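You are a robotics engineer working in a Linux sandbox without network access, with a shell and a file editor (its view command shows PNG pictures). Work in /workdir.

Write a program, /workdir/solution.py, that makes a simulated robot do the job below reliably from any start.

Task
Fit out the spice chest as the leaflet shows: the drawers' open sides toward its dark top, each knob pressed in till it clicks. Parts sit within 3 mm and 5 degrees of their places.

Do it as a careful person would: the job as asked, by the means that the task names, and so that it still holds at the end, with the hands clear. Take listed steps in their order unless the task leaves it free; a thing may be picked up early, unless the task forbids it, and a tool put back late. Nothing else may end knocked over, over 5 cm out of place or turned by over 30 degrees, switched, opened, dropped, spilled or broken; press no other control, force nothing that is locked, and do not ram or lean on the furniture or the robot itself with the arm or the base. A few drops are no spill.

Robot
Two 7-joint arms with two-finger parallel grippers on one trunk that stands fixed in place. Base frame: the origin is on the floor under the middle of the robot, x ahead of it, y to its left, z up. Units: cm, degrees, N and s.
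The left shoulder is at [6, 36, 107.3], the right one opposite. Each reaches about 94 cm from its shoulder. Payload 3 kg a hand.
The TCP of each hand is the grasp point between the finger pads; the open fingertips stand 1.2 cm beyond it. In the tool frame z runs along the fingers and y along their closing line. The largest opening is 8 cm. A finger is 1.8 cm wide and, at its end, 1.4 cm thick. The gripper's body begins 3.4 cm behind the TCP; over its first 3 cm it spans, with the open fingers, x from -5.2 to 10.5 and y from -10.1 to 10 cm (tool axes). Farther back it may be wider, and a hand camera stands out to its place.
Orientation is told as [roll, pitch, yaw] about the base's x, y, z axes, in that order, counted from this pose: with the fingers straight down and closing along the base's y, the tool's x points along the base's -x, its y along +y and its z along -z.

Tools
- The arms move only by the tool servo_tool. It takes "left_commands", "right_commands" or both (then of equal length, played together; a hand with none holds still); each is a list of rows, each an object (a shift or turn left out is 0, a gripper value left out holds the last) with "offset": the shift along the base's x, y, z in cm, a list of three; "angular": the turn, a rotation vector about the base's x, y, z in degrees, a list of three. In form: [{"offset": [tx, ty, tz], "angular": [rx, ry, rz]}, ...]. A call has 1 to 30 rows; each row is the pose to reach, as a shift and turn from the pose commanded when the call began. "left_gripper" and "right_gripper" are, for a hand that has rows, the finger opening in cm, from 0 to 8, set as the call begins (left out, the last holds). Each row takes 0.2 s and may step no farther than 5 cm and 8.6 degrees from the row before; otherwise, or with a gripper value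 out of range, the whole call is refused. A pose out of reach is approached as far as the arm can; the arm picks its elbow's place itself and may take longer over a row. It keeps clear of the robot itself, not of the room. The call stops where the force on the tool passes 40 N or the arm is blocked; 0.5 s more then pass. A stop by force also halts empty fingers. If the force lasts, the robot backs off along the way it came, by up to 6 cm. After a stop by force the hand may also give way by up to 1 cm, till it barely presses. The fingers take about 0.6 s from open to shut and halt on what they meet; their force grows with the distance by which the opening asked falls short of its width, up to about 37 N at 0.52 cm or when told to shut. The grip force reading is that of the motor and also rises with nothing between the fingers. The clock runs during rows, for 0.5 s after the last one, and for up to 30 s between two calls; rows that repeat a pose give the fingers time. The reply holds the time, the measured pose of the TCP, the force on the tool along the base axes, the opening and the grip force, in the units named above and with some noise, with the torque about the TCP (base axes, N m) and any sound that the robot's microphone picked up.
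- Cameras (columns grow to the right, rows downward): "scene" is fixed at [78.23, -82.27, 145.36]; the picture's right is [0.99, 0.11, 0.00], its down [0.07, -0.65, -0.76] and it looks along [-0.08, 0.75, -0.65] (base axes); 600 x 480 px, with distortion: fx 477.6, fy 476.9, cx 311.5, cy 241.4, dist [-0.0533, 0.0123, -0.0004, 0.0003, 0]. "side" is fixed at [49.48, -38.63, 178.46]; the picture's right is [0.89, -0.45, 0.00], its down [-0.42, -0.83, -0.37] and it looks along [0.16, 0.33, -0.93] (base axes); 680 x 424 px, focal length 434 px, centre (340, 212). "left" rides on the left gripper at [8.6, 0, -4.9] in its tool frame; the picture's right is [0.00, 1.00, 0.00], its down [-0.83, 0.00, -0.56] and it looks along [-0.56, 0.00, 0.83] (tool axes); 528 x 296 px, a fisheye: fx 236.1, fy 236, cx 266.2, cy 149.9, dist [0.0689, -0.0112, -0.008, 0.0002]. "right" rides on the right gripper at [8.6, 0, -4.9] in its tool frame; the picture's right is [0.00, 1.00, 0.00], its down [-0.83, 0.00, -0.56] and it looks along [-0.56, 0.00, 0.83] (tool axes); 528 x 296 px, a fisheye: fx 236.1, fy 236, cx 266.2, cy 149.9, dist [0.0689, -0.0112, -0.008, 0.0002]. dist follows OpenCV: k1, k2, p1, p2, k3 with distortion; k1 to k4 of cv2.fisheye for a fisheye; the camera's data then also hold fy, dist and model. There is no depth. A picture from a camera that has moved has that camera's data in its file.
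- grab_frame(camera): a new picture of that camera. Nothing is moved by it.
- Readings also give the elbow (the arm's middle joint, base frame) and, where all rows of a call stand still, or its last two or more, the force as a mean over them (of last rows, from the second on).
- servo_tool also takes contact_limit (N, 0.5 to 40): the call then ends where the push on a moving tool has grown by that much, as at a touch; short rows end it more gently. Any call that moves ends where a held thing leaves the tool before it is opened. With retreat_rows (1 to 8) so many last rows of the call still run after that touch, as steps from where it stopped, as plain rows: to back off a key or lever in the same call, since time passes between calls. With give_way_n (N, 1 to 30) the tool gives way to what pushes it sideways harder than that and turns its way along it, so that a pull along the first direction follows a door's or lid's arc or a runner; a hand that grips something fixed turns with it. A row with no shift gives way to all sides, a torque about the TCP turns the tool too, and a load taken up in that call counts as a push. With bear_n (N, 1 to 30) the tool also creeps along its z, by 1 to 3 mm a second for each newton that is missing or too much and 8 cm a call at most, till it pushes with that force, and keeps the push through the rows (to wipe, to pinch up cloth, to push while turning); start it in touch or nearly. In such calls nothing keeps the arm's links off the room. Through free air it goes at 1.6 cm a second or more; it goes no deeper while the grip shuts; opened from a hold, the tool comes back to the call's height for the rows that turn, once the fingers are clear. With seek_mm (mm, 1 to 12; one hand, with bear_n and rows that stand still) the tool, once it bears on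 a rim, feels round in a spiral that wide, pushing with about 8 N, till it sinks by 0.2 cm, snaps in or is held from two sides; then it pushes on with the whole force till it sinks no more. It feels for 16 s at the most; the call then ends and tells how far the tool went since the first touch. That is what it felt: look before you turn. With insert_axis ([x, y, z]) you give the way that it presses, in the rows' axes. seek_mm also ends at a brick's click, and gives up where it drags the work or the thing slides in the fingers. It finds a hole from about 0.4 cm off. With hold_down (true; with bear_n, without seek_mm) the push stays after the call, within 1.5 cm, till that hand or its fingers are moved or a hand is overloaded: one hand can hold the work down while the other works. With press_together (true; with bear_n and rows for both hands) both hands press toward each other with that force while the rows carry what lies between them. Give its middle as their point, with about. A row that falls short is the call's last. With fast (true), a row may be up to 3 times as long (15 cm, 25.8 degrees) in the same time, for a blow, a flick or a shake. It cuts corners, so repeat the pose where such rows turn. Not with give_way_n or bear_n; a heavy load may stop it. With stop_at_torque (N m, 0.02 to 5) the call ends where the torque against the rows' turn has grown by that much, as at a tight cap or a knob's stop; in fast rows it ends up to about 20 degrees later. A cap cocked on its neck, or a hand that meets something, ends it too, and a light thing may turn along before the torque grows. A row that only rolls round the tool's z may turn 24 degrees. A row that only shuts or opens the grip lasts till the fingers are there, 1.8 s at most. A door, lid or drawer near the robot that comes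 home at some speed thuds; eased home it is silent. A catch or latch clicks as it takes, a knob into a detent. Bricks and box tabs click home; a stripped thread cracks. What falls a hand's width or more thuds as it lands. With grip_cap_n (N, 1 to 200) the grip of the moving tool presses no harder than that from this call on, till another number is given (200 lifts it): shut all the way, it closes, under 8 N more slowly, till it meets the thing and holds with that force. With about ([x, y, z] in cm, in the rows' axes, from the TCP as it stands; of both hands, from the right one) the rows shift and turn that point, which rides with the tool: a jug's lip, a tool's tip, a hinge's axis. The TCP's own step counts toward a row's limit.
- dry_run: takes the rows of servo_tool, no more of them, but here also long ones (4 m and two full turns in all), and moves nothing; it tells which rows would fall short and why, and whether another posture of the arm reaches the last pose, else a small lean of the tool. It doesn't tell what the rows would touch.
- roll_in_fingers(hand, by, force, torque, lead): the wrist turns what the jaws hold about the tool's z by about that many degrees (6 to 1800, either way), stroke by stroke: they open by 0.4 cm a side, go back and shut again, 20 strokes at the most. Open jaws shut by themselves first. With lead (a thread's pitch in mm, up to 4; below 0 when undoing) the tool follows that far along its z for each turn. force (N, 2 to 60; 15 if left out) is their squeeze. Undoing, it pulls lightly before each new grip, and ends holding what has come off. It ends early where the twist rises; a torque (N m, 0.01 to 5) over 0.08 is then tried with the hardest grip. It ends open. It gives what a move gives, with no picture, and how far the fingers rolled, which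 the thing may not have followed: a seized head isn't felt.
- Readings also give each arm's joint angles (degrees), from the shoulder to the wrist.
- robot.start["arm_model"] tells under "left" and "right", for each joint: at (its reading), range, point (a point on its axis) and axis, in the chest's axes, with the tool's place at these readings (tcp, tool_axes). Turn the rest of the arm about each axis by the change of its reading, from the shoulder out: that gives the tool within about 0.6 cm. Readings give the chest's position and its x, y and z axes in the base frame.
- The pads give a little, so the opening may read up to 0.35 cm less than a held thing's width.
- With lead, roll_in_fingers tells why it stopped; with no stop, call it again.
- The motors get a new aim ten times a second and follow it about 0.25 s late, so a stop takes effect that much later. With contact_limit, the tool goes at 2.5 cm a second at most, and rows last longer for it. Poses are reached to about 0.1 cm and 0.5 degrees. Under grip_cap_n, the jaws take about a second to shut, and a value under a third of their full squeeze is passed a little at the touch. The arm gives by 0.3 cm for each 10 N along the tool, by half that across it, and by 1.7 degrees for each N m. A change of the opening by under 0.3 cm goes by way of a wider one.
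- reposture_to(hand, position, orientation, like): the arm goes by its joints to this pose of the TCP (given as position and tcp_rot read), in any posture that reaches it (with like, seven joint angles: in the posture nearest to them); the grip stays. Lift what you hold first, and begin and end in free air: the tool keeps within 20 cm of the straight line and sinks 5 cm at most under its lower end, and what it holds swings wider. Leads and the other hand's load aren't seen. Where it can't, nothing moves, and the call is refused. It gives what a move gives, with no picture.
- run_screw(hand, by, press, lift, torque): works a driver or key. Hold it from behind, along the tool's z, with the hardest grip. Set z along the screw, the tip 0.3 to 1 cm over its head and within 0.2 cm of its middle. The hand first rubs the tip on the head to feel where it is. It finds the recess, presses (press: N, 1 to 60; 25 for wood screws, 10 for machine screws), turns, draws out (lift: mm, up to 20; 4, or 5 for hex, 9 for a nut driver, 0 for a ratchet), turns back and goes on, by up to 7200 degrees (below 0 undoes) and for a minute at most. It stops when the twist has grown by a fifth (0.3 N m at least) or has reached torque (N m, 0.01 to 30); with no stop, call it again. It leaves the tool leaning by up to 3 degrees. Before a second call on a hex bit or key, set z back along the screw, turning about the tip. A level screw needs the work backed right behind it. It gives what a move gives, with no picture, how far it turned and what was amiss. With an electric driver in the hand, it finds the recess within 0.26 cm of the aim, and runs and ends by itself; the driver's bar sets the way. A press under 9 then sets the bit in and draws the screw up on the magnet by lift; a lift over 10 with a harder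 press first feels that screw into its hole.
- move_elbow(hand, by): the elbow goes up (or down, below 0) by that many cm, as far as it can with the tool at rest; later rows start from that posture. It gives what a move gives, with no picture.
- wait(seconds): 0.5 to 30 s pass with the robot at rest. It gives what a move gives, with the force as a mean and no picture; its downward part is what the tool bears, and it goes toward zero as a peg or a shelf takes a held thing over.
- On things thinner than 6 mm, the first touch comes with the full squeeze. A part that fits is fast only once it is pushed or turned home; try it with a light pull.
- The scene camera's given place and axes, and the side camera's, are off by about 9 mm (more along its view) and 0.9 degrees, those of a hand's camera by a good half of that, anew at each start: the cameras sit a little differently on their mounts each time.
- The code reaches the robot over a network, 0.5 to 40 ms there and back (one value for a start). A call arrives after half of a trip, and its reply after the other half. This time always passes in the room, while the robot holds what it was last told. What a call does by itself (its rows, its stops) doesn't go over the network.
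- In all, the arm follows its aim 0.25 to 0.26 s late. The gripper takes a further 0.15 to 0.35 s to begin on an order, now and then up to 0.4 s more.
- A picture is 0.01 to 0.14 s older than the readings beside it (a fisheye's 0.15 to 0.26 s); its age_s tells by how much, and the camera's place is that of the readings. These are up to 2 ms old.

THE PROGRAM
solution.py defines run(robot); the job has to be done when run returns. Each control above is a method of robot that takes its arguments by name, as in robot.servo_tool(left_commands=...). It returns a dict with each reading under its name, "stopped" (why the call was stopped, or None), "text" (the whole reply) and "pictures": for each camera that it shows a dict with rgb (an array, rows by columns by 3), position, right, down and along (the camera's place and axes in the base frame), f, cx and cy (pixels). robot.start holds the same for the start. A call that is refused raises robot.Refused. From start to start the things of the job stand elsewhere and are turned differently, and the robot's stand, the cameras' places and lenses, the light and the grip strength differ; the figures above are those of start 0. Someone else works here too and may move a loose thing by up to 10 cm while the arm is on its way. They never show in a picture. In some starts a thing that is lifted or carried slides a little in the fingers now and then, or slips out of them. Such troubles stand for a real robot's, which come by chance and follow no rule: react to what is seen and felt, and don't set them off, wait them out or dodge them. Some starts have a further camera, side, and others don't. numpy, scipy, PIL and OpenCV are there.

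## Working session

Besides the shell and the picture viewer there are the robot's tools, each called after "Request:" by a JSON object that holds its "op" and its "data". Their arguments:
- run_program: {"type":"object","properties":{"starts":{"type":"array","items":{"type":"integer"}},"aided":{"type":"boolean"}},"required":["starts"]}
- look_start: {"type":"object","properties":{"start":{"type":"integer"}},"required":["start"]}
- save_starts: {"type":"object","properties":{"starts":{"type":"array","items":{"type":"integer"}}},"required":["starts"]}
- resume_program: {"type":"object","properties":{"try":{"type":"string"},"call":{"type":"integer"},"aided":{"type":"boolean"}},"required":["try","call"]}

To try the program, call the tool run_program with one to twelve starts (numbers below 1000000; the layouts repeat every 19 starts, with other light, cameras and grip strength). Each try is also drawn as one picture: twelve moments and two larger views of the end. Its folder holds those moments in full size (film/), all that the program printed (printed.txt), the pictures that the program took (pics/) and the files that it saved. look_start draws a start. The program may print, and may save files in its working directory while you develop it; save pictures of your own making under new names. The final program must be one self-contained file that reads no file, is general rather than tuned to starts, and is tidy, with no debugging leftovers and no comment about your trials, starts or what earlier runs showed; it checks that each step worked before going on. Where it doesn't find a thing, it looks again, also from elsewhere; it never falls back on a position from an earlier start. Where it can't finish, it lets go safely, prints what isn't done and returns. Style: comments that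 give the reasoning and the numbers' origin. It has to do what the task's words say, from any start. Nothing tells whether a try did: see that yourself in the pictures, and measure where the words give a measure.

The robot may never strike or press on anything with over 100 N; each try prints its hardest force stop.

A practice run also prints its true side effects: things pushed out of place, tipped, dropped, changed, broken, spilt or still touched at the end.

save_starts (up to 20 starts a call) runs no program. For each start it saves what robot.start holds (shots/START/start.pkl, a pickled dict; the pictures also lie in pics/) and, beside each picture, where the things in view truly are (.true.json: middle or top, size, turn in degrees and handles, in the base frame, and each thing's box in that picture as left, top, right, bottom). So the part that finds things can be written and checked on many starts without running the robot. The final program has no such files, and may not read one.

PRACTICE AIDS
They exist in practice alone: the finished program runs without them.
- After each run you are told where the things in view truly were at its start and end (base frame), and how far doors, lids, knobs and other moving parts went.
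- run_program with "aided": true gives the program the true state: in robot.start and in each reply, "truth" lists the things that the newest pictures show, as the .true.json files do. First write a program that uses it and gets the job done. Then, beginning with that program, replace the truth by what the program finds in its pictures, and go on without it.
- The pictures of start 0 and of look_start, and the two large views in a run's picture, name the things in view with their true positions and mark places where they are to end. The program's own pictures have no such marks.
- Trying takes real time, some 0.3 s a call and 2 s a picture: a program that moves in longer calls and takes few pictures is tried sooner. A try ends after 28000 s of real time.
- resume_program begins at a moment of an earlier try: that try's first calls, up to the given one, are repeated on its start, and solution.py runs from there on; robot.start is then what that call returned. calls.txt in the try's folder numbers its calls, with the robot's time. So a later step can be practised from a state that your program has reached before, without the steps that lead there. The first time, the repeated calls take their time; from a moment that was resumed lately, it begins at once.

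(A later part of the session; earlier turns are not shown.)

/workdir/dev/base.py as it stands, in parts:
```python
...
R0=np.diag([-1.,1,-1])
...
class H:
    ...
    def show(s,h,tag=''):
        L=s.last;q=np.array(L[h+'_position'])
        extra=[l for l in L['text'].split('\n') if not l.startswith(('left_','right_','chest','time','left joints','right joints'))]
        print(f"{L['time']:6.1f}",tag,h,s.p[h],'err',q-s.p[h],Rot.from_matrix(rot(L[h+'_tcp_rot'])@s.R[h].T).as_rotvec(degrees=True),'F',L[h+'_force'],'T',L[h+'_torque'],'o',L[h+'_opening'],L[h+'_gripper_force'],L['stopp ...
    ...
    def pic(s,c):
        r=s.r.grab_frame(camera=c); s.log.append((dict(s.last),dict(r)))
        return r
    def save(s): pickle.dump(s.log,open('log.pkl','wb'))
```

View /workdir/tmp/a.png

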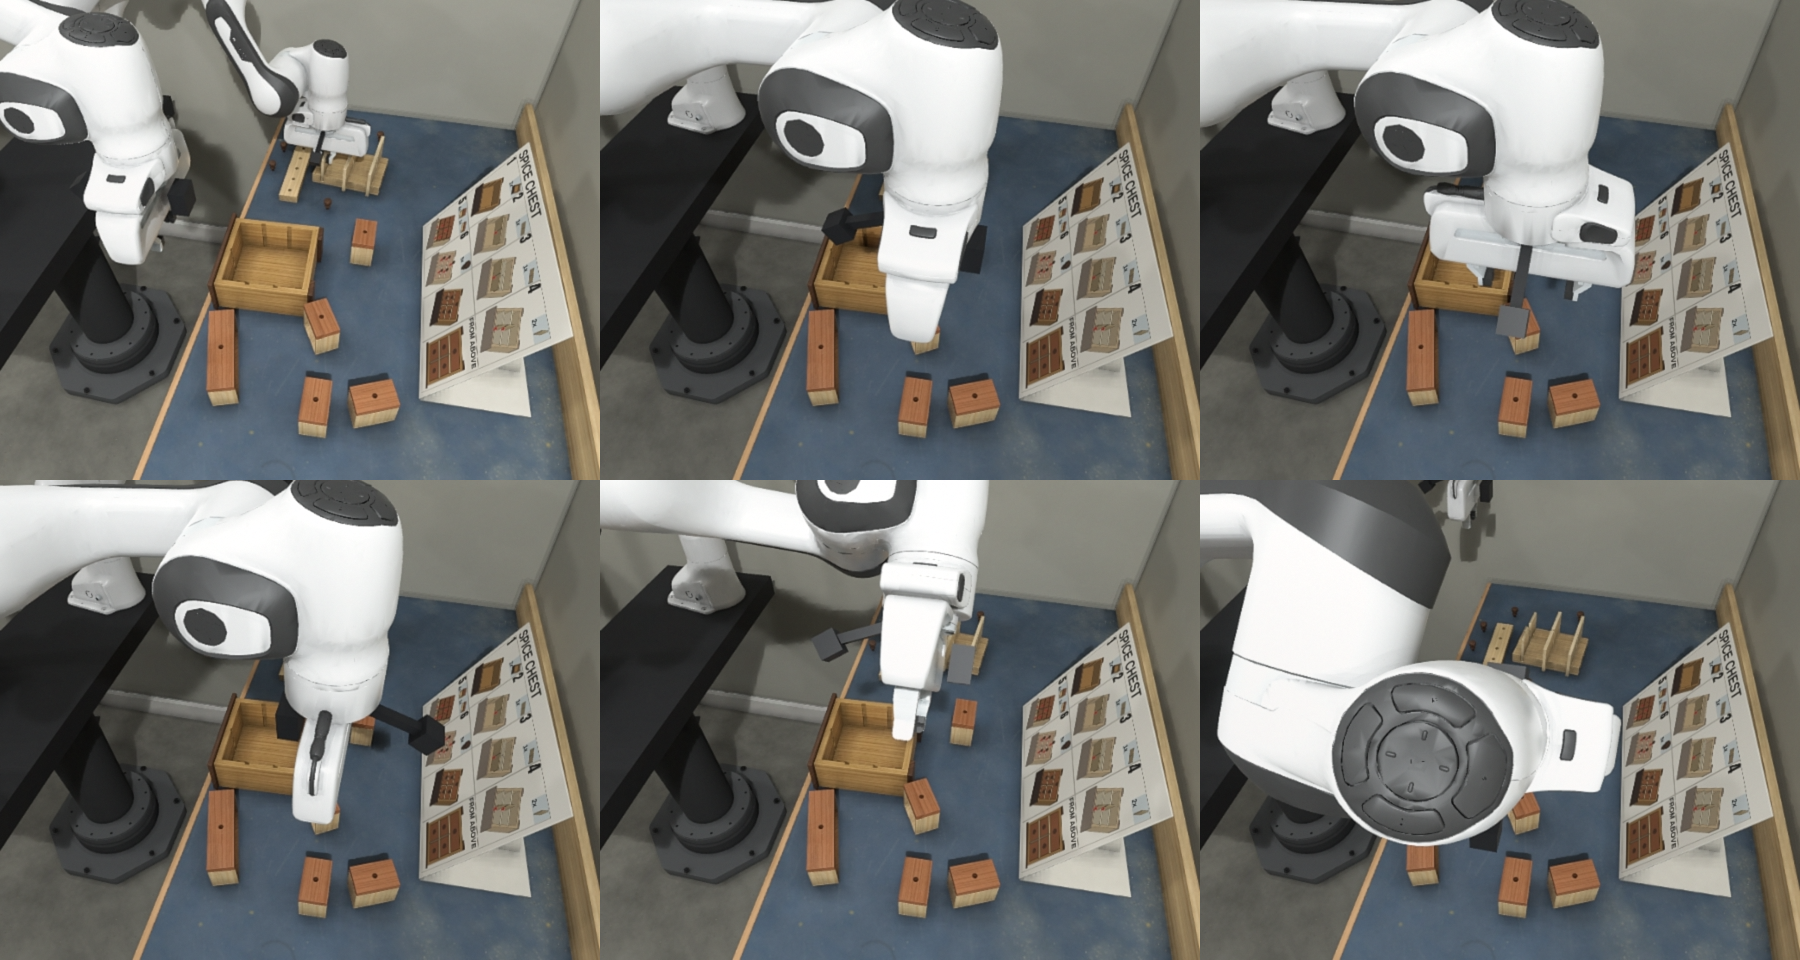

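```bash
cd /workdir; cat > dev/e3.py <<'E'
def ori(yaw,tx=0,ty=0):
    # tilt: the fingers lean toward (tx,ty) degrees
    return Rot.from_rotvec([ty,-tx,0],degrees=True).as_matrix()@Rot.from_euler('z',yaw,degrees=True).as_matrix()@R0
def run(robot):
    t0=time.time()
    h=H(robot)
    st={k:np.r_[h.p[k],0,0,0] for k in h.p}
    def go(**tg):
        n=1
        for k,v in tg.items():
            d=np.array(v)-st[k]
            n=max(n,int(np.ceil(np.linalg.norm(d[:3])/4.5)),int(np.ceil(np.linalg.norm(d[3:])/8)))
        path={k:[st[k]+(np.array(v)-st[k])*i/n for i in list(range(1,n+1))+[n]] for k,v in tg.items()}
        for a in range(0,n+1,30):
            arg={}
            for k in tg:
                seg=path[k][a:a+30]
                arg[k+'_commands']=[dict(offset=(q[:3]-st[k][:3]).tolist(),angular=Rot.from_matrix(ori(*q[3:])@ori(*st[k][3:]).T).as_rotvec(degrees=True).tolist()) for q in seg]
                st[k]=seg[-1]; h.p[k]=st[k][:3]; h.R[k]=ori(*st[k][3:])
            h.last=robot.servo_tool(**arg)
        for k in tg: h.show(k); print('   ',h.last[k+'_joint angles'])
    m=lambda v:(v[0],-v[1],v[2],-v[3],v[4],-v[5])
    h.log.append((dict(robot.start),dict(robot.start)))
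    # both at once, each on its own side
    for v in [(58,33,101,0,0,0),(66,36,100,85,0,0),(75,26,101,0,-15,0),(70,36,100,-95,0,0),(80,30,101,-180,18,0)]:
        go(left=v,right=m(v)); h.pic('left'); h.pic('right')
    far=(66,38,103,-150,5,0)
    go(right=m(far))
    mid=[(80,6,102,-200,22,-8),(70,10,99,-110,0,0),(62,4,98,-20,-8,0)]
    for v in mid:
        go(left=v); h.pic('left')
    go(left=(48,38,104,0,0,0))
    for v in mid:
        go(right=m(v)); h.pic('right')
    go(right=m((48,38,104,0,0,0)))
    h.pic('scene')
    h.save(); print(time.time()-t0)
E
cat dev/base.py dev/e3.py > solution.py
```

```text
(no output)
```

Request:
{"op": "run_program", "data": {"starts": [0,1,3,7,8,18], "aided": true}}

```text
start 0: the program ran to its end; ended at 38 s after 31 calls; force stops 0; side effects: none; picture: runs/004_start0/film.png
truly, at the start (base frame, cm): spice chest case middle [80.1, -10.1, 78.1], turned 95.0 degrees; one-groove shelf middle [82.4, 23.2, 78.2], turned -90.0 degrees; two-groove shelf middle [76.4, 23.1, 78.2], turned -90.0 degrees; divider middle [70.4, 26.4, 78.2], turned -90.0 degrees; divider middle [70.4, 19.8, 78.2], turned -90.0 degrees; wide drawer middle [59.5, -34.0, 77.5], turned 73.0 degrees; small drawer middle [61.0, -18.3, 77.5], turned 1.0 degrees; small drawer middle [82.4, -45.1, 77.5], turned -171.0 degrees; small drawer middle [59.9, -1.0, 77.5], turned 84.0 degrees; small drawer middle [77.2, -29.3, 77.5], turned 60.0 degrees; drawer knob middle [77.7, 6.0, 75.5], turned -40.0 degrees; drawer knob middle [85.4, 34.2, 75.5], turned -104.0 degrees; drawer knob middle [57.3, 21.3, 75.5], turned -143.0 degrees; drawer knob middle [70.8, 5.1, 75.5], turned 107.0 degrees; drawer knob middle [85.6, 11.9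, 75.5], turned 97.0 degrees; knob rack middle [63.0, 20.5, 74.9], turned -90.0 degrees
truly, at the end (base frame, cm): spice chest case middle [80.1, -10.1, 78.1], turned 95.0 degrees; one-groove shelf middle [82.4, 23.2, 78.2], turned -90.0 degrees; two-groove shelf middle [76.4, 23.1, 78.2], turned -90.0 degrees; divider middle [70.4, 26.4, 78.2], turned -90.0 degrees; divider middle [70.4, 19.8, 78.2], turned -90.0 degrees; wide drawer middle [59.5, -34.0, 77.5], turned 73.0 degrees; small drawer middle [61.0, -18.3, 77.5], turned 1.0 degrees; small drawer middle [82.4, -45.1, 77.5], turned -171.0 degrees; small drawer middle [59.9, -1.0, 77.5], turned 84.0 degrees; small drawer middle [77.2, -29.3, 77.5], turned 60.0 degrees; drawer knob middle [77.7, 6.0, 75.5], turned -40.0 degrees; drawer knob middle [85.4, 34.2, 75.5], turned -104.0 degrees; drawer knob middle [57.3, 21.3, 75.5], turned -143.0 degrees; drawer knob middle [70.8, 5.1, 75.5], turned 107.0 degrees; drawer knob middle [85.6, 11.9, 75.5], turned 97.0 degrees; knob rack middle [63.0, 20.5, 74.9], turned -90.0 degrees
1  0.01] [-0.1  -0.2   0.13] F [0.1, -0.2, -1.5] T [0.01, -0.01, 0.01] o 8.0 0.2 None []
    [1.9, 42.2, 9.3, 63.2, -3.9, 89.6, 10.1]
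  10.9  left [ 70.  36. 100.] err [ 0.04 -0.02  0.11] [ 0.09 -0.11 -0.1 ] F [0.5, -0.3, -0.5] T [0.01, -0.02, 0.02] o 7.99 0.0 None []
    [-18.5, 20.7, 20.7, 102.7, -8.6, 58.0, -89.5]
  10.9  right [ 70. -36. 100.] err [ 0.   -0.05 -0.03] [-0.09 -0.11  0.  ] F [0.9, -0.2, 0.3] T [-0.02, -0.03, -0.04] o 8.0 0.0 None []
    [-19.6, 20.9, 21.9, 102.8, -9.2, 57.9, -89.2]
  13.9  left [ 80.  30. 101.] err [0.05 0.02 0.  ] [ 0.19 -0.2   0.06] F [0.3, 0.2, -0.6] T [-0.03, 0.0, 0.02] o 7.99 0.1 None []
    [-20.9, 32.7, 31.0, 91.8, -25.8, 43.4, -160.2]
  13.9  right [ 80. -30. 101.] err [0.01 0.03 0.07] [ 0.  -0.1  0.1] F [0.1, -0.3, -0.2] T [-0.01, -0.01, -0.02] o 8.0 0.0 None []
    [-21.9, 33.0, 32.3, 91.7, -26.4, 43.8, -160.0]
  15.7  right [ 66. -38. 103.] err [-0.01 -0.04 -0.07] [0.23 0.01 0.11] F [0.4, -0.6, 1.0] T [0.02, 0.01, 0.0] o 8.0 0.1 None []
    [-33.8, 10.4, 33.1, 115.0, -6.7, 51.5, -147.6]
  17.7  left [ 80.   6. 102.] err [ 0.08 -0.04  0.09] [-0.04 -0.08 -0.1 ] F [1.0, -0.8, 0.2] T [0.0, 0.01, 0.0] o 7.99 0.0 None []
    [-3.0, 42.4, 34.5, 78.3, -32.6, 44.1, -161.3]
  20.9  left [70. 10. 99.] err [-0.07  0.01  0.04] [ 0.28 -0.1   0.1 ] F [0.5, 0.1, 0.3] T [-0.03, 0.04, 0.03] o 7.99 0.0 None []
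    [3.7, 31.0, 22.8, 89.2, -13.4, 62.4, -80.1]
  24.0  left [62.  4. 98.] err [ 0.01  0.03 -0.04] [ 0.04 -0.03  0.07] F [0.7, -0.2, -0.3] T [0.0, -0.03, -0.02] o 7.99 0.0 None []
    [18.1, 26.1, 12.4, 95.4, -1.7, 66.0, 10.6]
  26.7  left [ 48.  38. 104.] err [0.09 0.14 0.03] [-0.   0.2  0.2] F [-0.3, -0.9, -0.4] T [0.02, 0.0, 0.0] o 7.99 0.0 None []
    [0.0, -19.7, -2.8, 144.4, -1.2, 55.5, -1.8]
  29.2  right [ 80.  -6. 102.] err [-0.06  0.15 -0.01] [ 0.02  0.23 -0.16] F [0.6, -0.4, 0.5] T [0.02, -0.02, 0.02] o 8.0 0.0 None []
    [-4.2, 43.1, 36.6, 78.2, -34.7, 45.0, -159.9]
  32.4  right [ 70. -10.  99.] err [0.06 0.01 0.07] [-0.03  0.09  0.  ] F [-0.6, 0.4, -0.1] T [0.02, -0.02, 0.0] o 8.0 0.1 None []
    [1.8, 31.7, 25.3, 88.8, -14.6, 62.9, -79.6]
  35.5  right [62. -4. 98.] err [ 0.01 -0.02  0.07] [0.05 0.   0.01] F [0.0, -0.3, -0.5] T [-0.01, -0.04, 0.0] o 8.0 0.0 None []
    [16.4, 26.3, 14.5, 95.2, -2.6, 66.2, 11.0]
  38.2  right [ 48. -38. 104.] err [-0.02  0.   -0.03] [ 0.1 -0.2 -0.1] F [0.5, -0.7, -0.5] T [-0.01, 0.01, -0.06] o 8.0 0.1 None []
    [-1.8, -20.0, -0.9, 144.9, -0.2, 54.9, -2.4]
48.83096218109131

start 1: the program ran to its end; ended at 38 s after 31 calls; force stops 0; side effects: none; picture: runs/004_start1/film.png
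truly, at the start (base frame, cm): spice chest case middle [76.7, -1.4, 78.1], turned 140.0 degrees; one-groove shelf middle [85.0, 22.2, 78.2], turned -90.0 degrees; two-groove shelf middle [79.0, 22.1, 78.2], turned -90.0 degrees; divider middle [73.0, 25.4, 78.2], turned -90.0 degrees; divider middle [73.0, 18.8, 78.2], turned -90.0 degrees; wide drawer middle [65.4, -34.5, 77.5], turned 91.0 degrees; small drawer middle [61.1, -20.7, 77.5], turned 171.0 degrees; small drawer middle [77.2, -21.1, 77.5], turned 107.0 degrees; small drawer middle [79.7, -34.2, 77.5], turned 46.0 degrees; small drawer middle [90.2, -26.5, 77.5], turned -59.0 degrees; drawer knob middle [57.9, 23.9, 75.5], turned 172.0 degrees; drawer knob middle [67.6, 15.6, 75.5], turned 72.0 degrees; drawer knob middle [64.6, 41.5, 75.5], turned -45.0 degrees; drawer knob middle [67.6, 26.1, 75.5], turned 6.0 degrees; drawer knob middle [72.9, 35.3, 75.5], turned 134.0 degrees; knob rack middle [63.0, 25.5, 74.9], turned -90.0 degrees
truly, at the end (base frame, cm): spice chest case middle [76.7, -1.4, 78.1], turned 140.0 degrees; one-groove shelf middle [85.0, 22.2, 78.2], turned -90.0 degrees; two-groove shelf middle [79.0, 22.1, 78.2], turned -90.0 degrees; divider middle [73.0, 25.4, 78.2], turned -90.0 degrees; divider middle [73.0, 18.8, 78.2], turned -90.0 degrees; wide drawer middle [65.4, -34.5, 77.5], turned 91.0 degrees; small drawer middle [61.1, -20.7, 77.5], turned 171.0 degrees; small drawer middle [77.2, -21.1, 77.5], turned 107.0 degrees; small drawer middle [79.7, -34.2, 77.5], turned 46.0 degrees; small drawer middle [90.2, -26.5, 77.5], turned -59.0 degrees; drawer knob middle [57.9, 23.9, 75.5], turned 172.0 degrees; drawer knob middle [67.6, 15.6, 75.5], turned 72.0 degrees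; drawer knob middle [64.6, 41.5, 75.5], turned -45.0 degrees; drawer knob middle [67.6, 26.1, 75.5], turned 6.0 degrees; drawer knob middle [72.9, 35.3, 75.5], turned 134.0 degrees; knob rack middle [63.0, 25.5, 74.9], turned -90.0 degrees
0.    0.   -0.02] [-0.  -0.  -0.1] F [-0.9, 1.4, 0.5] T [-0.01, 0.03, -0.03] o 8.0 0.1 None []
    [4.6, 42.1, 4.9, 63.0, -1.1, 89.8, 8.9]
  10.8  left [ 70.  36. 100.] err [0.   0.05 0.01] [ 0.1  -0.01  0.1 ] F [0.3, -1.1, -0.2] T [0.0, 0.01, 0.01] o 8.0 0.1 None []
    [-20.5, 21.0, 22.8, 102.7, -9.5, 58.1, -88.8]
  10.8  right [ 70. -36. 100.] err [0.03 0.06 0.02] [-0.09 -0.11  0.2 ] F [0.2, -0.3, -0.8] T [-0.01, -0.02, 0.0] o 8.0 0.1 None []
    [-15.3, 20.4, 17.1, 102.7, -7.0, 57.8, -90.7]
  13.8  left [ 80.  30. 101.] err [ 0.03 -0.02 -0.05] [-0.19  0.2   0.04] F [-0.3, -0.1, 0.0] T [0.02, 0.03, -0.03] o 8.0 0.1 None []
    [-23.9, 34.1, 35.0, 91.2, -28.4, 44.6, -158.9]
  13.8  right [ 80. -30. 101.] err [-0.01  0.04  0.05] [-0.   0.1  0.1] F [-0.3, -0.6, 0.7] T [-0.04, 0.03, -0.01] o 8.0 0.2 None []
    [-18.5, 32.0, 28.1, 91.9, -22.9, 43.1, -161.9]
  15.5  right [ 66. -38. 103.] err [-0.02  0.05  0.06] [-0.18 -0.1  -0.01] F [-0.5, -0.5, 0.5] T [0.01, 0.03, -0.04] o 8.0 0.0 None []
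    [-28.6, 9.7, 27.9, 115.0, -5.9, 51.4, -147.9]
  17.6  left [ 80.   6. 102.] err [ 0.03 -0.02  0.13] [-0.    0.01  0.3 ] F [0.5, -0.8, 0.1] T [0.01, 0.02, 0.0] o 8.0 0.2 None []
    [-4.9, 43.3, 37.4, 78.2, -35.4, 45.0, -159.7]
  20.8  left [70. 10. 99.] err [ 0.02 -0.03  0.02] [-0.03  0.22 -0.  ] F [-0.4, -0.4, -0.7] T [-0.01, 0.01, 0.0] o 8.0 0.0 None []
    [1.1, 31.9, 26.1, 88.8, -15.0, 63.0, -79.3]
  23.9  left [62.  4. 98.] err [0.   0.03 0.04] [ 0.1  -0.16  0.16] F [0.6, -0.9, -0.6] T [0.0, -0.03, -0.03] o 8.0 0.0 None []
    [15.8, 26.3, 15.2, 95.4, -3.2, 66.0, 11.5]
  26.4  left [ 48.  38. 104.] err [0.   0.05 0.08] [-0.1  0.2 -0.2] F [0.5, 0.4, 0.1] T [-0.01, 0.01, -0.01] o 8.0 0.1 None []
    [-2.6, -19.9, -0.2, 144.4, 0.0, 55.7, -3.0]
  28.7  right [ 80.  -6. 102.] err [-0.02  0.13 -0.09] [-0.1   0.29 -0.1 ] F [-0.5, 0.1, -0.5] T [0.0, -0.06, -0.01] o 8.0 0.1 None []
    [-1.1, 41.7, 31.8, 78.4, -30.1, 44.0, -162.2]
  31.9  right [ 70. -10.  99.] err [-0.08 -0.04 -0.03] [-0.06 -0.13 -0.1 ] F [0.6, -0.1, 0.3] T [-0.03, 0.01, -0.04] o 8.0 0.0 None []
    [5.7, 30.6, 20.2, 89.5, -11.6, 61.9, -81.2]
  35.0  right [62. -4. 98.] err [0.   0.03 0.02] [ 0.18 -0.06  0.  ] F [0.9, 0.5, 0.2] T [0.05, 0.0, -0.01] o 8.0 0.0 None []
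    [20.1, 25.9, 10.1, 95.4, -0.3, 65.9, 9.6]
  37.7  right [ 48. -38. 104.] err [-0.04 -0.04  0.03] [ 0.1  0.3 -0. ] F [-0.2, 0.8, 0.5] T [-0.02, 0.0, 0.01] o 8.0 0.0 None []
    [2.3, -19.9, -5.0, 144.5, -1.9, 55.6, -1.2]
50.88705134391785

start 3: the program ran to its end; ended at 39 s after 31 calls; force stops 0; side effects: none; picture: runs/004_start3/film.png
truly, at the start (base frame, cm): spice chest case middle [82.9, 9.8, 78.1], turned 87.0 degrees; one-groove shelf middle [89.6, 33.8, 78.2], turned -94.0 degrees; two-groove shelf middle [83.6, 34.3, 78.2], turned -94.0 degrees; divider middle [77.9, 38.0, 78.2], turned -94.0 degrees; divider middle [77.4, 31.4, 78.2], turned -94.0 degrees; wide drawer middle [67.1, -25.2, 77.5], turned -84.0 degrees; small drawer middle [89.7, -30.2, 77.5], turned -47.0 degrees; small drawer middle [77.9, -24.6, 77.5], turned -163.0 degrees; small drawer middle [88.1, -12.8, 77.5], turned 157.0 degrees; small drawer middle [74.6, -12.6, 77.5], turned -13.0 degrees; drawer knob middle [69.4, 14.8, 75.5], turned 106.0 degrees; drawer knob middle [83.4, 46.4, 75.5], turned 171.0 degrees; drawer knob middle [78.4, 45.7, 75.5], turned -82.0 degrees; drawer knob middle [64.5, 12.3, 75.5], turned -151.0 degrees; drawer knob middle [64.0, 18.0, 75.5], turned 42.0 degrees
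truly, at the end (base frame, cm): spice chest case middle [82.9, 9.8, 78.1], turned 87.0 degrees; one-groove shelf middle [89.6, 33.8, 78.2], turned -94.0 degrees; two-groove shelf middle [83.6, 34.3, 78.2], turned -94.0 degrees; divider middle [77.9, 38.0, 78.2], turned -94.0 degrees; divider middle [77.4, 31.4, 78.2], turned -94.0 degrees; wide drawer middle [67.1, -25.2, 77.5], turned -84.0 degrees; small drawer middle [89.7, -30.2, 77.5], turned -47.0 degrees; small drawer middle [77.9, -24.6, 77.5], turned -163.0 degrees; small drawer middle [88.1, -12.8, 77.5], turned 157.0 degrees; small drawer middle [74.6, -12.6, 77.5], turned -13.0 degrees; drawer knob middle [69.4, 14.8, 75.5], turned 106.0 degrees; drawer knob middle [83.4, 46.4, 75.5], turned 171.0 degrees; drawer knob middle [78.4, 45.7, 75.5], turned -82.0 degrees; drawer knob middle [64.5, 12.3, 75.5], turned -151.0 degrees; drawer knob middle [64.0, 18.0, 75.5], turned 42.0 degrees; knob rack middle [68.0, 35.5, 74.9], turned -90.0 degrees
.01 -0.01] [ 0.1   0.2  -0.13] F [0.4, -0.3, -0.8] T [0.0, -0.01, 0.01] o 8.0 0.1 None []
    [5.5, 42.1, 3.4, 63.0, 0.0, 90.0, 8.5]
  12.2  left [ 70.  36. 100.] err [-0.02 -0.01  0.14] [-0.03 -0.3  -0.2 ] F [0.9, 0.4, 0.4] T [-0.03, -0.04, 0.03] o 8.02 0.1 None []
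    [-55.0, 38.9, 66.8, 100.9, -38.9, 66.8, -71.5]
  12.2  right [ 70. -36. 100.] err [ 0.03 -0.1   0.03] [0.19 0.12 0.1 ] F [-0.2, -0.5, 0.8] T [-0.02, 0.03, 0.0] o 8.0 0.1 None []
    [-13.9, 20.3, 15.4, 102.6, -6.0, 58.0, -91.3]
  15.1  left [ 80.  30. 101.] err [0.01 0.12 0.07] [ 0.19 -0.   -0.14] F [-0.6, 0.0, 0.4] T [0.01, 0.0, 0.01] o 8.02 0.1 None []
    [-45.0, 53.7, 69.7, 88.5, -62.5, 59.7, -144.5]
  15.1  right [ 80. -30. 101.] err [ 0.02 -0.03 -0.02] [-0.  -0.1 -0. ] F [-0.3, -0.2, -0.6] T [-0.02, 0.02, 0.0] o 8.0 0.1 None []
    [-17.3, 31.6, 26.5, 92.1, -21.9, 42.6, -162.4]
  16.9  right [ 66. -38. 103.] err [-0.3   0.   -0.17] [ 0.17 -0.3   0.02] F [-0.2, 0.1, 0.3] T [0.03, 0.0, 0.02] o 8.0 0.2 None []
    [-27.2, 9.1, 26.1, 115.9, -4.8, 50.7, -148.7]
  18.8  left [ 80.   6. 102.] err [-0.02 -0.08 -0.14] [-0.11  0.26  0.22] F [0.6, 0.2, -0.6] T [-0.01, -0.02, 0.01] o 8.02 0.1 None []
    [-20.0, 60.3, 68.6, 75.5, -67.1, 59.0, -149.0]
  21.9  left [70. 10. 99.] err [0.03 0.06 0.02] [ 0.09 -0.03 -0.  ] F [0.5, 0.8, 0.1] T [-0.03, 0.0, 0.03] o 8.02 0.0 None []
    [-23.8, 48.6, 63.7, 86.8, -44.8, 72.9, -64.2]
  25.0  left [62.  4. 98.] err [-0.01  0.01 -0.06] [-0.05  0.    0.09] F [-0.3, -0.4, 0.4] T [0.01, 0.01, -0.03] o 8.02 0.2 None []
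    [-14.3, 37.8, 53.5, 94.3, -26.7, 70.5, 25.7]
  27.6  left [ 48.  38. 104.] err [ 0.16 -0.21 -0.11] [0.1 0.  0.2] F [-0.5, -0.4, 0.8] T [0.03, 0.02, 0.0] o 8.02 0.0 None []
    [-49.1, -27.4, 44.6, 143.7, 22.1, 58.6, -19.7]
  29.9  right [ 80.  -6. 102.] err [ 0.16 -0.07  0.05] [-0.15  0.17 -0.14] F [-0.4, 0.6, 0.2] T [0.01, -0.03, -0.01] o 8.0 0.0 None []
    [-0.4, 41.5, 30.6, 78.2, -29.0, 43.7, -162.9]
  33.0  right [ 70. -10.  99.] err [ 0.02 -0.1  -0.02] [-0.06 -0.13 -0.2 ] F [0.0, -0.6, 0.2] T [0.0, 0.01, -0.01] o 8.0 0.1 None []
    [6.6, 30.5, 19.0, 89.5, -10.9, 61.8, -81.6]
  36.1  right [62. -4. 98.] err [-0.09 -0.01 -0.06] [-0.21  0.12 -0.06] F [-0.2, 0.1, 0.5] T [-0.01, 0.0, -0.02] o 8.0 0.0 None []
    [21.2, 25.9, 8.9, 95.4, -0.1, 66.3, 9.6]
  38.8  right [ 48. -38. 104.] err [0.31 0.01 0.01] [ 0.1 -0.1 -0.2] F [-0.2, -0.1, 0.4] T [0.0, 0.01, 0.02] o 8.0 0.0 None []
    [3.3, -19.5, -5.8, 144.2, -2.2, 55.2, -0.7]
55.35631012916565

start 7: the program ran to its end; ended at 38 s after 31 calls; force stops 0; side effects: none; picture: runs/004_start7/film.png
truly, at the start (base frame, cm): spice chest case middle [73.4, 2.0, 78.1], turned -9.0 degrees; one-groove shelf middle [88.2, 32.1, 78.2], turned -67.0 degrees; two-groove shelf middle [82.7, 29.7, 78.2], turned -67.0 degrees; divider middle [75.9, 30.3, 78.2], turned -67.0 degrees; divider middle [78.5, 24.3, 78.2], turned -67.0 degrees; wide drawer middle [62.8, -36.2, 77.5], turned -143.0 degrees; small drawer middle [66.6, -16.5, 77.5], turned -79.0 degrees; small drawer middle [57.8, -18.8, 77.5], turned -108.0 degrees; small drawer middle [81.4, -27.6, 77.5], turned 88.0 degrees; small drawer middle [92.0, -40.0, 77.5], turned -83.0 degrees; drawer knob middle [69.5, 38.9, 75.5],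 turned -120.0 degrees; drawer knob middle [63.4, 45.6, 75.5], turned 68.0 degrees; drawer knob middle [67.4, 33.3, 75.5], turned -77.0 degrees; drawer knob middle [91.9, 17.7, 75.5], turned -16.0 degrees; drawer knob middle [54.8, 17.7, 75.5], turned -111.0 degrees; knob rack middle [63.0, 25.5, 74.9], turned -90.0 degrees
truly, at the end (base frame, cm): spice chest case middle [73.4, 2.0, 78.1], turned -9.0 degrees; one-groove shelf middle [88.2, 32.1, 78.2], turned -67.0 degrees; two-groove shelf middle [82.7, 29.7, 78.2], turned -67.0 degrees; divider middle [75.9, 30.3, 78.2], turned -67.0 degrees; divider middle [78.5, 24.3, 78.2], turned -67.0 degrees; wide drawer middle [62.8, -36.2, 77.5], turned -143.0 degrees; small drawer middle [66.6, -16.5, 77.5], turned -79.0 degrees; small drawer middle [57.8, -18.8, 77.5], turned -108.0 degrees; small drawer middle [81.4, -27.6, 77.5], turned 88.0 degrees; small drawer middle [92.0, -40.0, 77.5], turned -83.0 degrees; drawer knob middle [69.5, 38.9, 75.5], turned -120.0 degrees; drawer knob middle [63.4, 45.6, 75.5], turned 68.0 degrees; drawer knob middle [67.4, 33.3, 75.5], turned -77.0 degrees; drawer knob middle [91.9, 17.7, 75.5], turned -16.0 degrees; drawer knob middle [54.8, 17.7, 75.5], turned -111.0 degrees; knob rack middle [63.0, 25.5, 74.9], turned -90.0 degrees
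.04 -0.14 -0.05] [-0.1  -0.1   0.03] F [0.1, 0.5, -0.2] T [-0.04, 0.02, 0.02] o 8.01 0.0 None []
    [4.1, 42.1, 5.5, 63.1, -1.6, 89.6, 8.9]
  10.9  left [ 70.  36. 100.] err [ 0.02 -0.12 -0.02] [ 0.2  -0.02  0.1 ] F [-1.0, 0.2, 0.1] T [0.0, -0.03, 0.04] o 8.0 0.1 None []
    [-19.0, 20.9, 21.4, 102.6, -9.1, 58.1, -89.0]
  10.9  right [ 70. -36. 100.] err [ 0.06 -0.04 -0.01] [ 0.12 -0.19  0.3 ] F [0.9, 0.6, -0.9] T [0.01, 0.02, 0.0] o 8.01 0.1 None []
    [-16.1, 20.5, 17.9, 102.8, -7.1, 57.6, -90.8]
  13.9  left [ 80.  30. 101.] err [ 0.05 -0.02  0.12] [0.1  0.1  0.13] F [0.4, -0.3, 0.2] T [0.0, 0.02, -0.02] o 8.0 0.1 None []
    [-21.3, 33.0, 31.7, 91.4, -26.1, 44.1, -160.0]
  13.9  right [ 80. -30. 101.] err [-0.01 -0.05  0.06] [0.1  0.   0.03] F [-0.2, 0.1, 0.4] T [0.0, 0.03, 0.01] o 8.01 0.1 None []
    [-19.2, 32.0, 28.8, 92.0, -23.4, 43.1, -161.6]
  15.7  right [ 66. -38. 103.] err [-0.11  0.03  0.  ] [ 0.05 -0.11  0.1 ] F [0.0, 0.3, 0.3] T [-0.01, -0.01, 0.0] o 8.01 0.2 None []
    [-29.7, 9.6, 28.8, 115.3, -5.7, 51.3, -148.2]
  17.7  left [ 80.   6. 102.] err [-0.21  0.17 -0.03] [-0.06  0.14 -0.14] F [-0.1, -1.2, 0.7] T [-0.02, 0.02, 0.01] o 8.0 0.0 None []
    [-3.8, 42.1, 35.2, 79.4, -32.9, 43.9, -161.1]
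  20.9  left [70. 10. 99.] err [ 0.05 -0.01  0.  ] [-0.16 -0.15  0.1 ] F [0.0, -0.1, -0.2] T [-0.01, -0.02, 0.06] o 8.0 0.1 None []
    [3.0, 31.2, 23.5, 89.3, -13.4, 62.1, -80.2]
  24.0  left [62.  4. 98.] err [-0.07 -0.04 -0.03] [-0.08 -0.09  0.09] F [0.8, 0.0, 0.1] T [0.01, -0.01, 0.0] o 8.0 0.1 None []
    [17.7, 26.0, 12.9, 95.7, -1.8, 65.8, 10.6]
  26.6  left [ 48.  38. 104.] err [-0.02 -0.05  0.08] [0. 0. 0.] F [-0.2, 0.6, 0.0] T [-0.02, 0.0, 0.02] o 8.0 0.0 None []
    [-0.3, -19.9, -2.2, 144.5, -0.9, 55.4, -1.9]
  28.9  right [ 80.  -6. 102.] err [-0.04 -0.14  0.2 ] [0.23 0.2  0.02] F [-0.3, -0.1, -0.4] T [0.0, 0.0, -0.02] o 8.01 0.1 None []
    [-2.0, 41.4, 32.6, 78.9, -30.2, 43.7, -162.4]
  32.0  right [ 70. -10.  99.] err [-0.01 -0.01 -0.03] [ 0.09  0.03 -0.1 ] F [-0.7, 0.2, -0.1] T [0.0, 0.03, 0.0] o 8.01 0.0 None []
    [5.2, 30.8, 20.8, 89.3, -11.7, 62.1, -81.1]
  35.2  right [62. -4. 98.] err [-0.07  0.07  0.06] [-0.04 -0.03 -0.07] F [-0.4, 0.8, 0.7] T [0.0, -0.01, -0.02] o 8.01 0.0 None []
    [19.9, 25.9, 10.5, 95.3, -0.7, 66.1, 10.0]
  37.8  right [ 48. -38. 104.] err [ 0.09 -0.17 -0.13] [ 0.1 -0.2  0.1] F [-0.8, 0.2, -0.2] T [0.0, 0.0, 0.03] o 8.01 0.0 None []
    [1.8, -19.8, -4.6, 144.7, -1.7, 54.8, -1.7]
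53.41580677032471

start 8: the program ran to its end; ended at 39 s after 31 calls; force stops 0; side effects: none; picture: runs/004_start8/film.png
truly, at the start (base frame, cm): spice chest case middle [72.0, -3.6, 78.1], turned 108.0 degrees; one-groove shelf middle [86.6, 20.9, 78.2], turned -94.0 degrees; two-groove shelf middle [80.7, 21.3, 78.2], turned -94.0 degrees; divider middle [74.9, 25.0, 78.2], turned -94.0 degrees; divider middle [74.4, 18.4, 78.2], turned -94.0 degrees; wide drawer middle [62.2, -33.4, 77.5], turned -114.0 degrees; small drawer middle [83.3, -23.7, 77.5], turned -93.0 degrees; small drawer middle [73.9, -43.7, 77.5], turned -136.0 degrees; small drawer middle [90.1, -29.2, 77.5], turned -93.0 degrees; small drawer middle [76.8, -33.6, 77.5], turned -149.0 degrees; drawer knob middle [57.0, 35.9, 75.5], turned -129.0 degrees; drawer knob middle [70.3, 33.5, 75.5], turned -69.0 degrees; drawer knob middle [54.7, 8.2, 75.5], turned -63.0 degrees; drawer knob middle [89.6, 6.2, 75.5], turned 88.0 degrees; drawer knob middle [65.7, 23.8, 74.8], turned 83.0 degrees; knob rack middle [60.6, 21.9, 74.9], turned -95.0 degrees
truly, at the end (base frame, cm): spice chest case middle [72.0, -3.6, 78.1], turned 108.0 degrees; one-groove shelf middle [86.6, 20.9, 78.2], turned -94.0 degrees; two-groove shelf middle [80.7, 21.3, 78.2], turned -94.0 degrees; divider middle [74.9, 25.0, 78.2], turned -94.0 degrees; divider middle [74.4, 18.4, 78.2], turned -94.0 degrees; wide drawer middle [62.2, -33.4, 77.5], turned -114.0 degrees; small drawer middle [83.3, -23.7, 77.5], turned -93.0 degrees; small drawer middle [73.9, -43.7, 77.5], turned -136.0 degrees; small drawer middle [90.1, -29.2, 77.5], turned -93.0 degrees; small drawer middle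 [76.8, -33.6, 77.5], turned -149.0 degrees; drawer knob middle [57.0, 35.9, 75.5], turned -129.0 degrees; drawer knob middle [70.3, 33.5, 75.5], turned -69.0 degrees; drawer knob middle [54.7, 8.2, 75.5], turned -63.0 degrees; drawer knob middle [89.6, 6.2, 75.5], turned 88.0 degrees; drawer knob middle [65.7, 23.8, 74.8], turned 83.0 degrees; knob rack middle [60.6, 21.9, 74.9], turned -95.0 degrees
.] err [ 0.04 -0.08 -0.06] [-0.29  0.1  -0.12] F [-1.1, 0.9, -0.2] T [0.01, 0.01, 0.03] o 8.0 0.0 None []
    [0.7, 42.7, 11.2, 62.8, -5.2, 90.1, 10.9]
  10.9  left [ 70.  36. 100.] err [-0.03 -0.02 -0.04] [-0.01 -0.1  -0.1 ] F [0.2, -0.3, 0.2] T [0.0, 0.02, -0.03] o 8.02 0.1 None []
    [-16.3, 20.4, 18.2, 103.0, -7.4, 57.7, -90.4]
  10.9  right [ 70. -36. 100.] err [ 0.05  0.04 -0.04] [0.2  0.02 0.1 ] F [0.7, 0.5, 0.6] T [0.0, 0.01, 0.03] o 8.0 0.1 None []
    [-21.7, 21.4, 24.2, 102.6, -9.9, 58.2, -88.8]
  13.9  left [ 80.  30. 101.] err [0.04 0.02 0.01] [-0.19 -0.    0.04] F [0.8, -0.1, 0.3] T [0.01, 0.0, 0.02] o 8.02 0.2 None []
    [-19.4, 32.2, 29.0, 91.9, -23.6, 43.1, -161.5]
  13.9  right [ 80. -30. 101.] err [ 0.06  0.11 -0.05] [-0.19 -0.1   0.14] F [0.0, -0.7, -0.5] T [0.0, 0.0, 0.03] o 8.0 0.0 None []
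    [-24.4, 34.2, 35.7, 91.4, -29.7, 44.6, -158.3]
  15.6  right [ 66. -38. 103.] err [ 0.04  0.03 -0.04] [-0.  -0.2  0.1] F [0.3, 1.0, -0.3] T [0.0, 0.03, 0.03] o 8.0 0.1 None []
    [-38.3, 11.0, 37.9, 114.9, -8.5, 51.5, -146.3]
  17.7  left [ 80.   6. 102.] err [ 0.    0.05 -0.05] [-0.14  0.17  0.02] F [-0.2, 0.2, -0.3] T [0.02, -0.02, 0.02] o 8.02 0.0 None []
    [-1.9, 41.8, 32.7, 78.7, -30.7, 43.6, -162.0]
  20.8  left [70. 10. 99.] err [ 0.04 -0.03 -0.01] [0.22 0.03 0.  ] F [-0.6, -1.1, 0.1] T [0.02, -0.03, 0.01] o 8.02 0.0 None []
    [5.2, 31.0, 20.9, 88.9, -12.2, 62.5, -80.9]
  23.9  left [62.  4. 98.] err [ 0.03 -0.02  0.02] [0.08 0.06 0.17] F [-0.5, -0.7, 0.4] T [-0.02, -0.03, 0.01] o 8.02 0.1 None []
    [19.7, 26.1, 10.7, 95.1, -0.8, 66.2, 10.1]
  26.4  left [ 48.  38. 104.] err [-0.09  0.01  0.05] [-0.1 -0.1 -0.1] F [0.3, -0.4, 0.4] T [0.0, 0.0, 0.0] o 8.02 0.1 None []
    [1.6, -20.2, -4.3, 144.8, -1.7, 55.3, -1.5]
  29.5  right [ 80.  -6. 102.] err [ 0.1 -0.1  0. ] [-0.2   0.04 -0.18] F [-0.1, -0.1, 0.1] T [-0.01, -0.03, 0.01] o 8.0 0.1 None []
    [-5.1, 43.7, 37.8, 77.9, -36.0, 45.3, -159.6]
  32.6  right [ 70. -10.  99.] err [ 0.   -0.15  0.02] [0.09 0.03 0.  ] F [-0.7, 0.4, -0.1] T [0.0, 0.0, 0.03] o 8.0 0.0 None []
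    [0.5, 31.8, 26.6, 89.2, -15.3, 62.7, -79.2]
  35.8  right [62. -4. 98.] err [ 0.04 -0.01  0.02] [0.11 0.13 0.1 ] F [-0.5, 0.1, -0.5] T [-0.01, 0.0, 0.01] o 8.0 0.0 None []
    [15.3, 26.5, 15.8, 95.2, -3.1, 66.3, 11.2]
  39.0  right [ 48. -38. 104.] err [0.01 0.09 0.01] [-0.1  0.  -0.2] F [-0.1, -0.3, 0.4] T [-0.01, -0.01, 0.01] o 8.0 0.0 None []
    [-5.3, -19.9, 2.6, 144.6, 1.0, 55.3, -3.2]
51.07310605049133

start 18: the program ran to its end; ended at 38 s after 31 calls; force stops 0; side effects: none; picture: runs/004_start18/film.png
truly, at the start (base frame, cm): spice chest case middle [79.0, 10.3, 78.1], turned -119.0 degrees; one-groove shelf middle [84.5, 38.1, 78.2], turned -92.0 degrees; two-groove shelf middle [78.5, 38.3, 78.2], turned -92.0 degrees; divider middle [72.6, 41.8, 78.2], turned -92.0 degrees; divider middle [72.4, 35.2, 78.2], turned -92.0 degrees; wide drawer middle [59.6, 15.5, 77.5], turned -98.0 degrees; small drawer middle [73.2, -26.2, 77.5], turned -75.0 degrees; small drawer middle [86.3, -24.6, 77.5], turned -71.0 degrees; small drawer middle [84.3, -9.0, 77.5], turned -16.0 degrees; small drawer middle [67.0, -7.6, 77.5], turned 176.0 degrees; drawer knob middle [67.9, 26.9, 75.5], turned -85.0 degrees; drawer knob middle [90.8, 30.1, 75.5], turned 171.0 degrees; drawer knob middle [57.1, 30.7, 75.5], turned 138.0 degrees; drawer knob middle [55.7, 34.6, 75.5], turned 175.0 degrees; drawer knob middle [56.5, 46.0, 75.5], turned 35.0 degrees; knob rack middle [63.0, 35.5, 74.9], turned -90.0 degrees
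truly, at the end (base frame, cm): spice chest case middle [79.0, 10.3, 78.1], turned -119.0 degrees; one-groove shelf middle [84.5, 38.1, 78.2], turned -92.0 degrees; two-groove shelf middle [78.5, 38.3, 78.2], turned -92.0 degrees; divider middle [72.6, 41.8, 78.2], turned -92.0 degrees; divider middle [72.4, 35.2, 78.2], turned -92.0 degrees; wide drawer middle [59.6, 15.5, 77.5], turned -98.0 degrees; small drawer middle [73.2, -26.2, 77.5], turned -75.0 degrees; small drawer middle [86.3, -24.6, 77.5], turned -71.0 degrees; small drawer middle [84.3, -9.0, 77.5], turned -16.0 degrees; small drawer middle [67.0, -7.6, 77.5], turned 176.0 degrees; drawer knob middle [67.9, 26.9, 75.5], turned -85.0 degrees; drawer knob middle [90.8, 30.1, 75.5], turned 171.0 degrees; drawer knob middle [57.1, 30.7, 75.5], turned 138.0 degrees; drawer knob middle [55.7, 34.6, 75.5], turned 175.0 degrees; drawer knob middle [56.5, 46.0, 75.5], turned 35.0 degrees; knob rack middle [63.0, 35.5, 74.9], turned -90.0 degrees
err [-0.18  0.17 -0.02] [ 0.   0.1 -0.1] F [-0.1, 1.1, -0.1] T [0.0, 0.01, -0.01] o 8.0 0.1 None []
    [3.7, 41.9, 6.6, 63.6, -2.0, 89.7, 9.5]
  10.9  left [ 70.  36. 100.] err [ 0.18  0.02 -0.01] [0.11 0.09 0.  ] F [0.6, 0.0, 0.6] T [-0.03, 0.04, 0.02] o 8.0 0.0 None []
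    [-19.6, 21.3, 22.0, 102.1, -9.4, 58.4, -89.0]
  10.9  right [ 70. -36. 100.] err [ 0.1  -0.18 -0.03] [-0.01  0.1   0.2 ] F [0.3, 0.4, -0.8] T [0.0, 0.0, -0.01] o 8.0 0.0 None []
    [-17.0, 20.8, 18.8, 102.4, -7.7, 58.1, -90.5]
  13.9  left [ 80.  30. 101.] err [-0.04 -0.05  0.05] [-0.19  0.   -0.16] F [-0.2, 0.1, -0.8] T [0.01, 0.0, 0.0] o 8.0 0.2 None []
    [-22.2, 33.0, 32.6, 91.9, -26.3, 43.7, -160.1]
  13.9  right [ 80. -30. 101.] err [ 0.15  0.02 -0.02] [-0.1   0.1   0.17] F [-0.6, -1.0, -0.1] T [0.01, -0.02, 0.01] o 8.0 0.1 None []
    [-19.6, 32.6, 29.5, 91.4, -24.3, 43.5, -161.3]
  15.7  right [ 66. -38. 103.] err [ 0.05  0.21 -0.23] [ 0.1  -0.02  0.  ] F [-0.1, 0.3, 0.2] T [0.01, -0.02, 0.0] o 8.0 0.0 None []
    [-30.4, 10.2, 29.8, 115.1, -6.3, 51.2, -147.4]
  17.6  left [ 80.   6. 102.] err [ 0.4  -0.27  0.04] [-0.    0.01  0.1 ] F [-0.5, 0.0, 0.6] T [0.0, -0.04, 0.0] o 8.0 0.0 None []
    [-3.0, 43.6, 35.2, 76.8, -33.6, 45.1, -160.8]
  20.8  left [70. 10. 99.] err [0.01 0.1  0.  ] [ 0.19 -0.07 -0.  ] F [-0.2, 0.2, 0.7] T [0.01, 0.0, 0.01] o 8.0 0.0 None []
    [2.7, 31.3, 23.9, 89.2, -13.9, 62.5, -80.0]
  23.9  left [62.  4. 98.] err [-0.06 -0.1   0.02] [-0.02  0.1  -0.01] F [-1.3, -1.1, 0.1] T [0.0, 0.02, -0.02] o 8.0 0.0 None []
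    [17.4, 26.2, 13.4, 95.2, -2.0, 66.3, 10.8]
  26.5  left [ 48.  38. 104.] err [ 0.1  -0.2  -0.07] [-0.1 -0.2  0.1] F [0.0, 0.7, 0.3] T [0.02, 0.03, 0.0] o 8.0 0.1 None []
    [-0.7, -19.8, -1.8, 144.7, -0.7, 54.9, -1.9]
  28.8  right [ 80.  -6. 102.] err [-0.28 -0.08 -0.15] [-0.32  0.1  -0.12] F [0.5, 0.7, 0.1] T [-0.02, 0.02, 0.0] o 8.0 0.1 None []
    [-2.2, 41.3, 32.9, 79.7, -31.3, 43.5, -161.4]
  31.9  right [ 70. -10.  99.] err [-0.05  0.04  0.11] [-0.03 -0.22 -0.1 ] F [-0.4, -0.4, -0.7] T [0.01, 0.03, 0.03] o 8.0 0.0 None []
    [4.8, 30.7, 21.4, 89.4, -12.3, 62.1, -80.7]
  35.1  right [62. -4. 98.] err [0.06 0.05 0.01] [-0.07 -0.25  0.04] F [-0.9, 0.5, -0.4] T [0.03, 0.0, 0.0] o 8.0 0.0 None []
    [19.4, 26.1, 11.0, 95.2, -1.2, 66.0, 10.2]
  37.6  right [ 48. -38. 104.] err [-0.16 -0.06 -0.25] [ 0.   0.  -0.1] F [-0.3, -0.3, -0.1] T [0.03, 0.03, 0.0] o 8.0 0.0 None []
    [1.3, -20.1, -4.0, 145.1, -1.6, 54.9, -1.4]
49.62744760513306
```

```bash
cd /workdir; ls -la --time-style=full-iso runs/004*/log.pkl | cut -c25-; cd runs/004_start8;  python3 - <<'E'
import cv2,numpy as np,pickle
L=pickle.load(open('log.pkl','rb'))
ims=[list(r['pictures'].values())[0]['rgb'][...,::-1] for _,r in L[1:-1]]
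ims.append(ims[0]*0);ims.append(ims[0]*0)
cv2.imwrite('/workdir/tmp/a.png',np.vstack([np.hstack(ims[i:i+3]) for i in range(0,18,3)]))
print({k:v for k,v in L[1][1]['pictures']['left'].items() if k!='rgb'}, L[1][1].keys())
E
```

```text
 11139674 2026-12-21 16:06:54.114310963 +0000 runs/004_start0/log.pkl
 11139642 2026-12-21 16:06:39.142310335 +0000 runs/004_start1/log.pkl
 11139626 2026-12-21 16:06:52.506310895 +0000 runs/004_start18/log.pkl
 11139523 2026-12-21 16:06:41.674310441 +0000 runs/004_start3/log.pkl
 11139640 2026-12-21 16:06:40.590310396 +0000 runs/004_start7/log.pkl
 11139651 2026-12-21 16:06:39.934310368 +0000 runs/004_start8/log.pkl
{'position': array([ 49.39,  33.04, 105.97]), 'right': array([ 1.5e-03,  1.0e+00, -7.0e-04]), 'down': array([ 0.8267, -0.0009,  0.5626]), 'along': array([ 0.5626, -0.0015, -0.8267]), 'f': 236.1, 'cx': 266.2, 'cy': 149.9, 'fy': 236.0, 'dist': array([ 0.0689, -0.0112, -0.008 ,  0.0002]), 'model': 'fisheye', 'age_s': 0.224} dict_keys(['stopped', 'text', 'taken', 'truth', 'pictures'])
```

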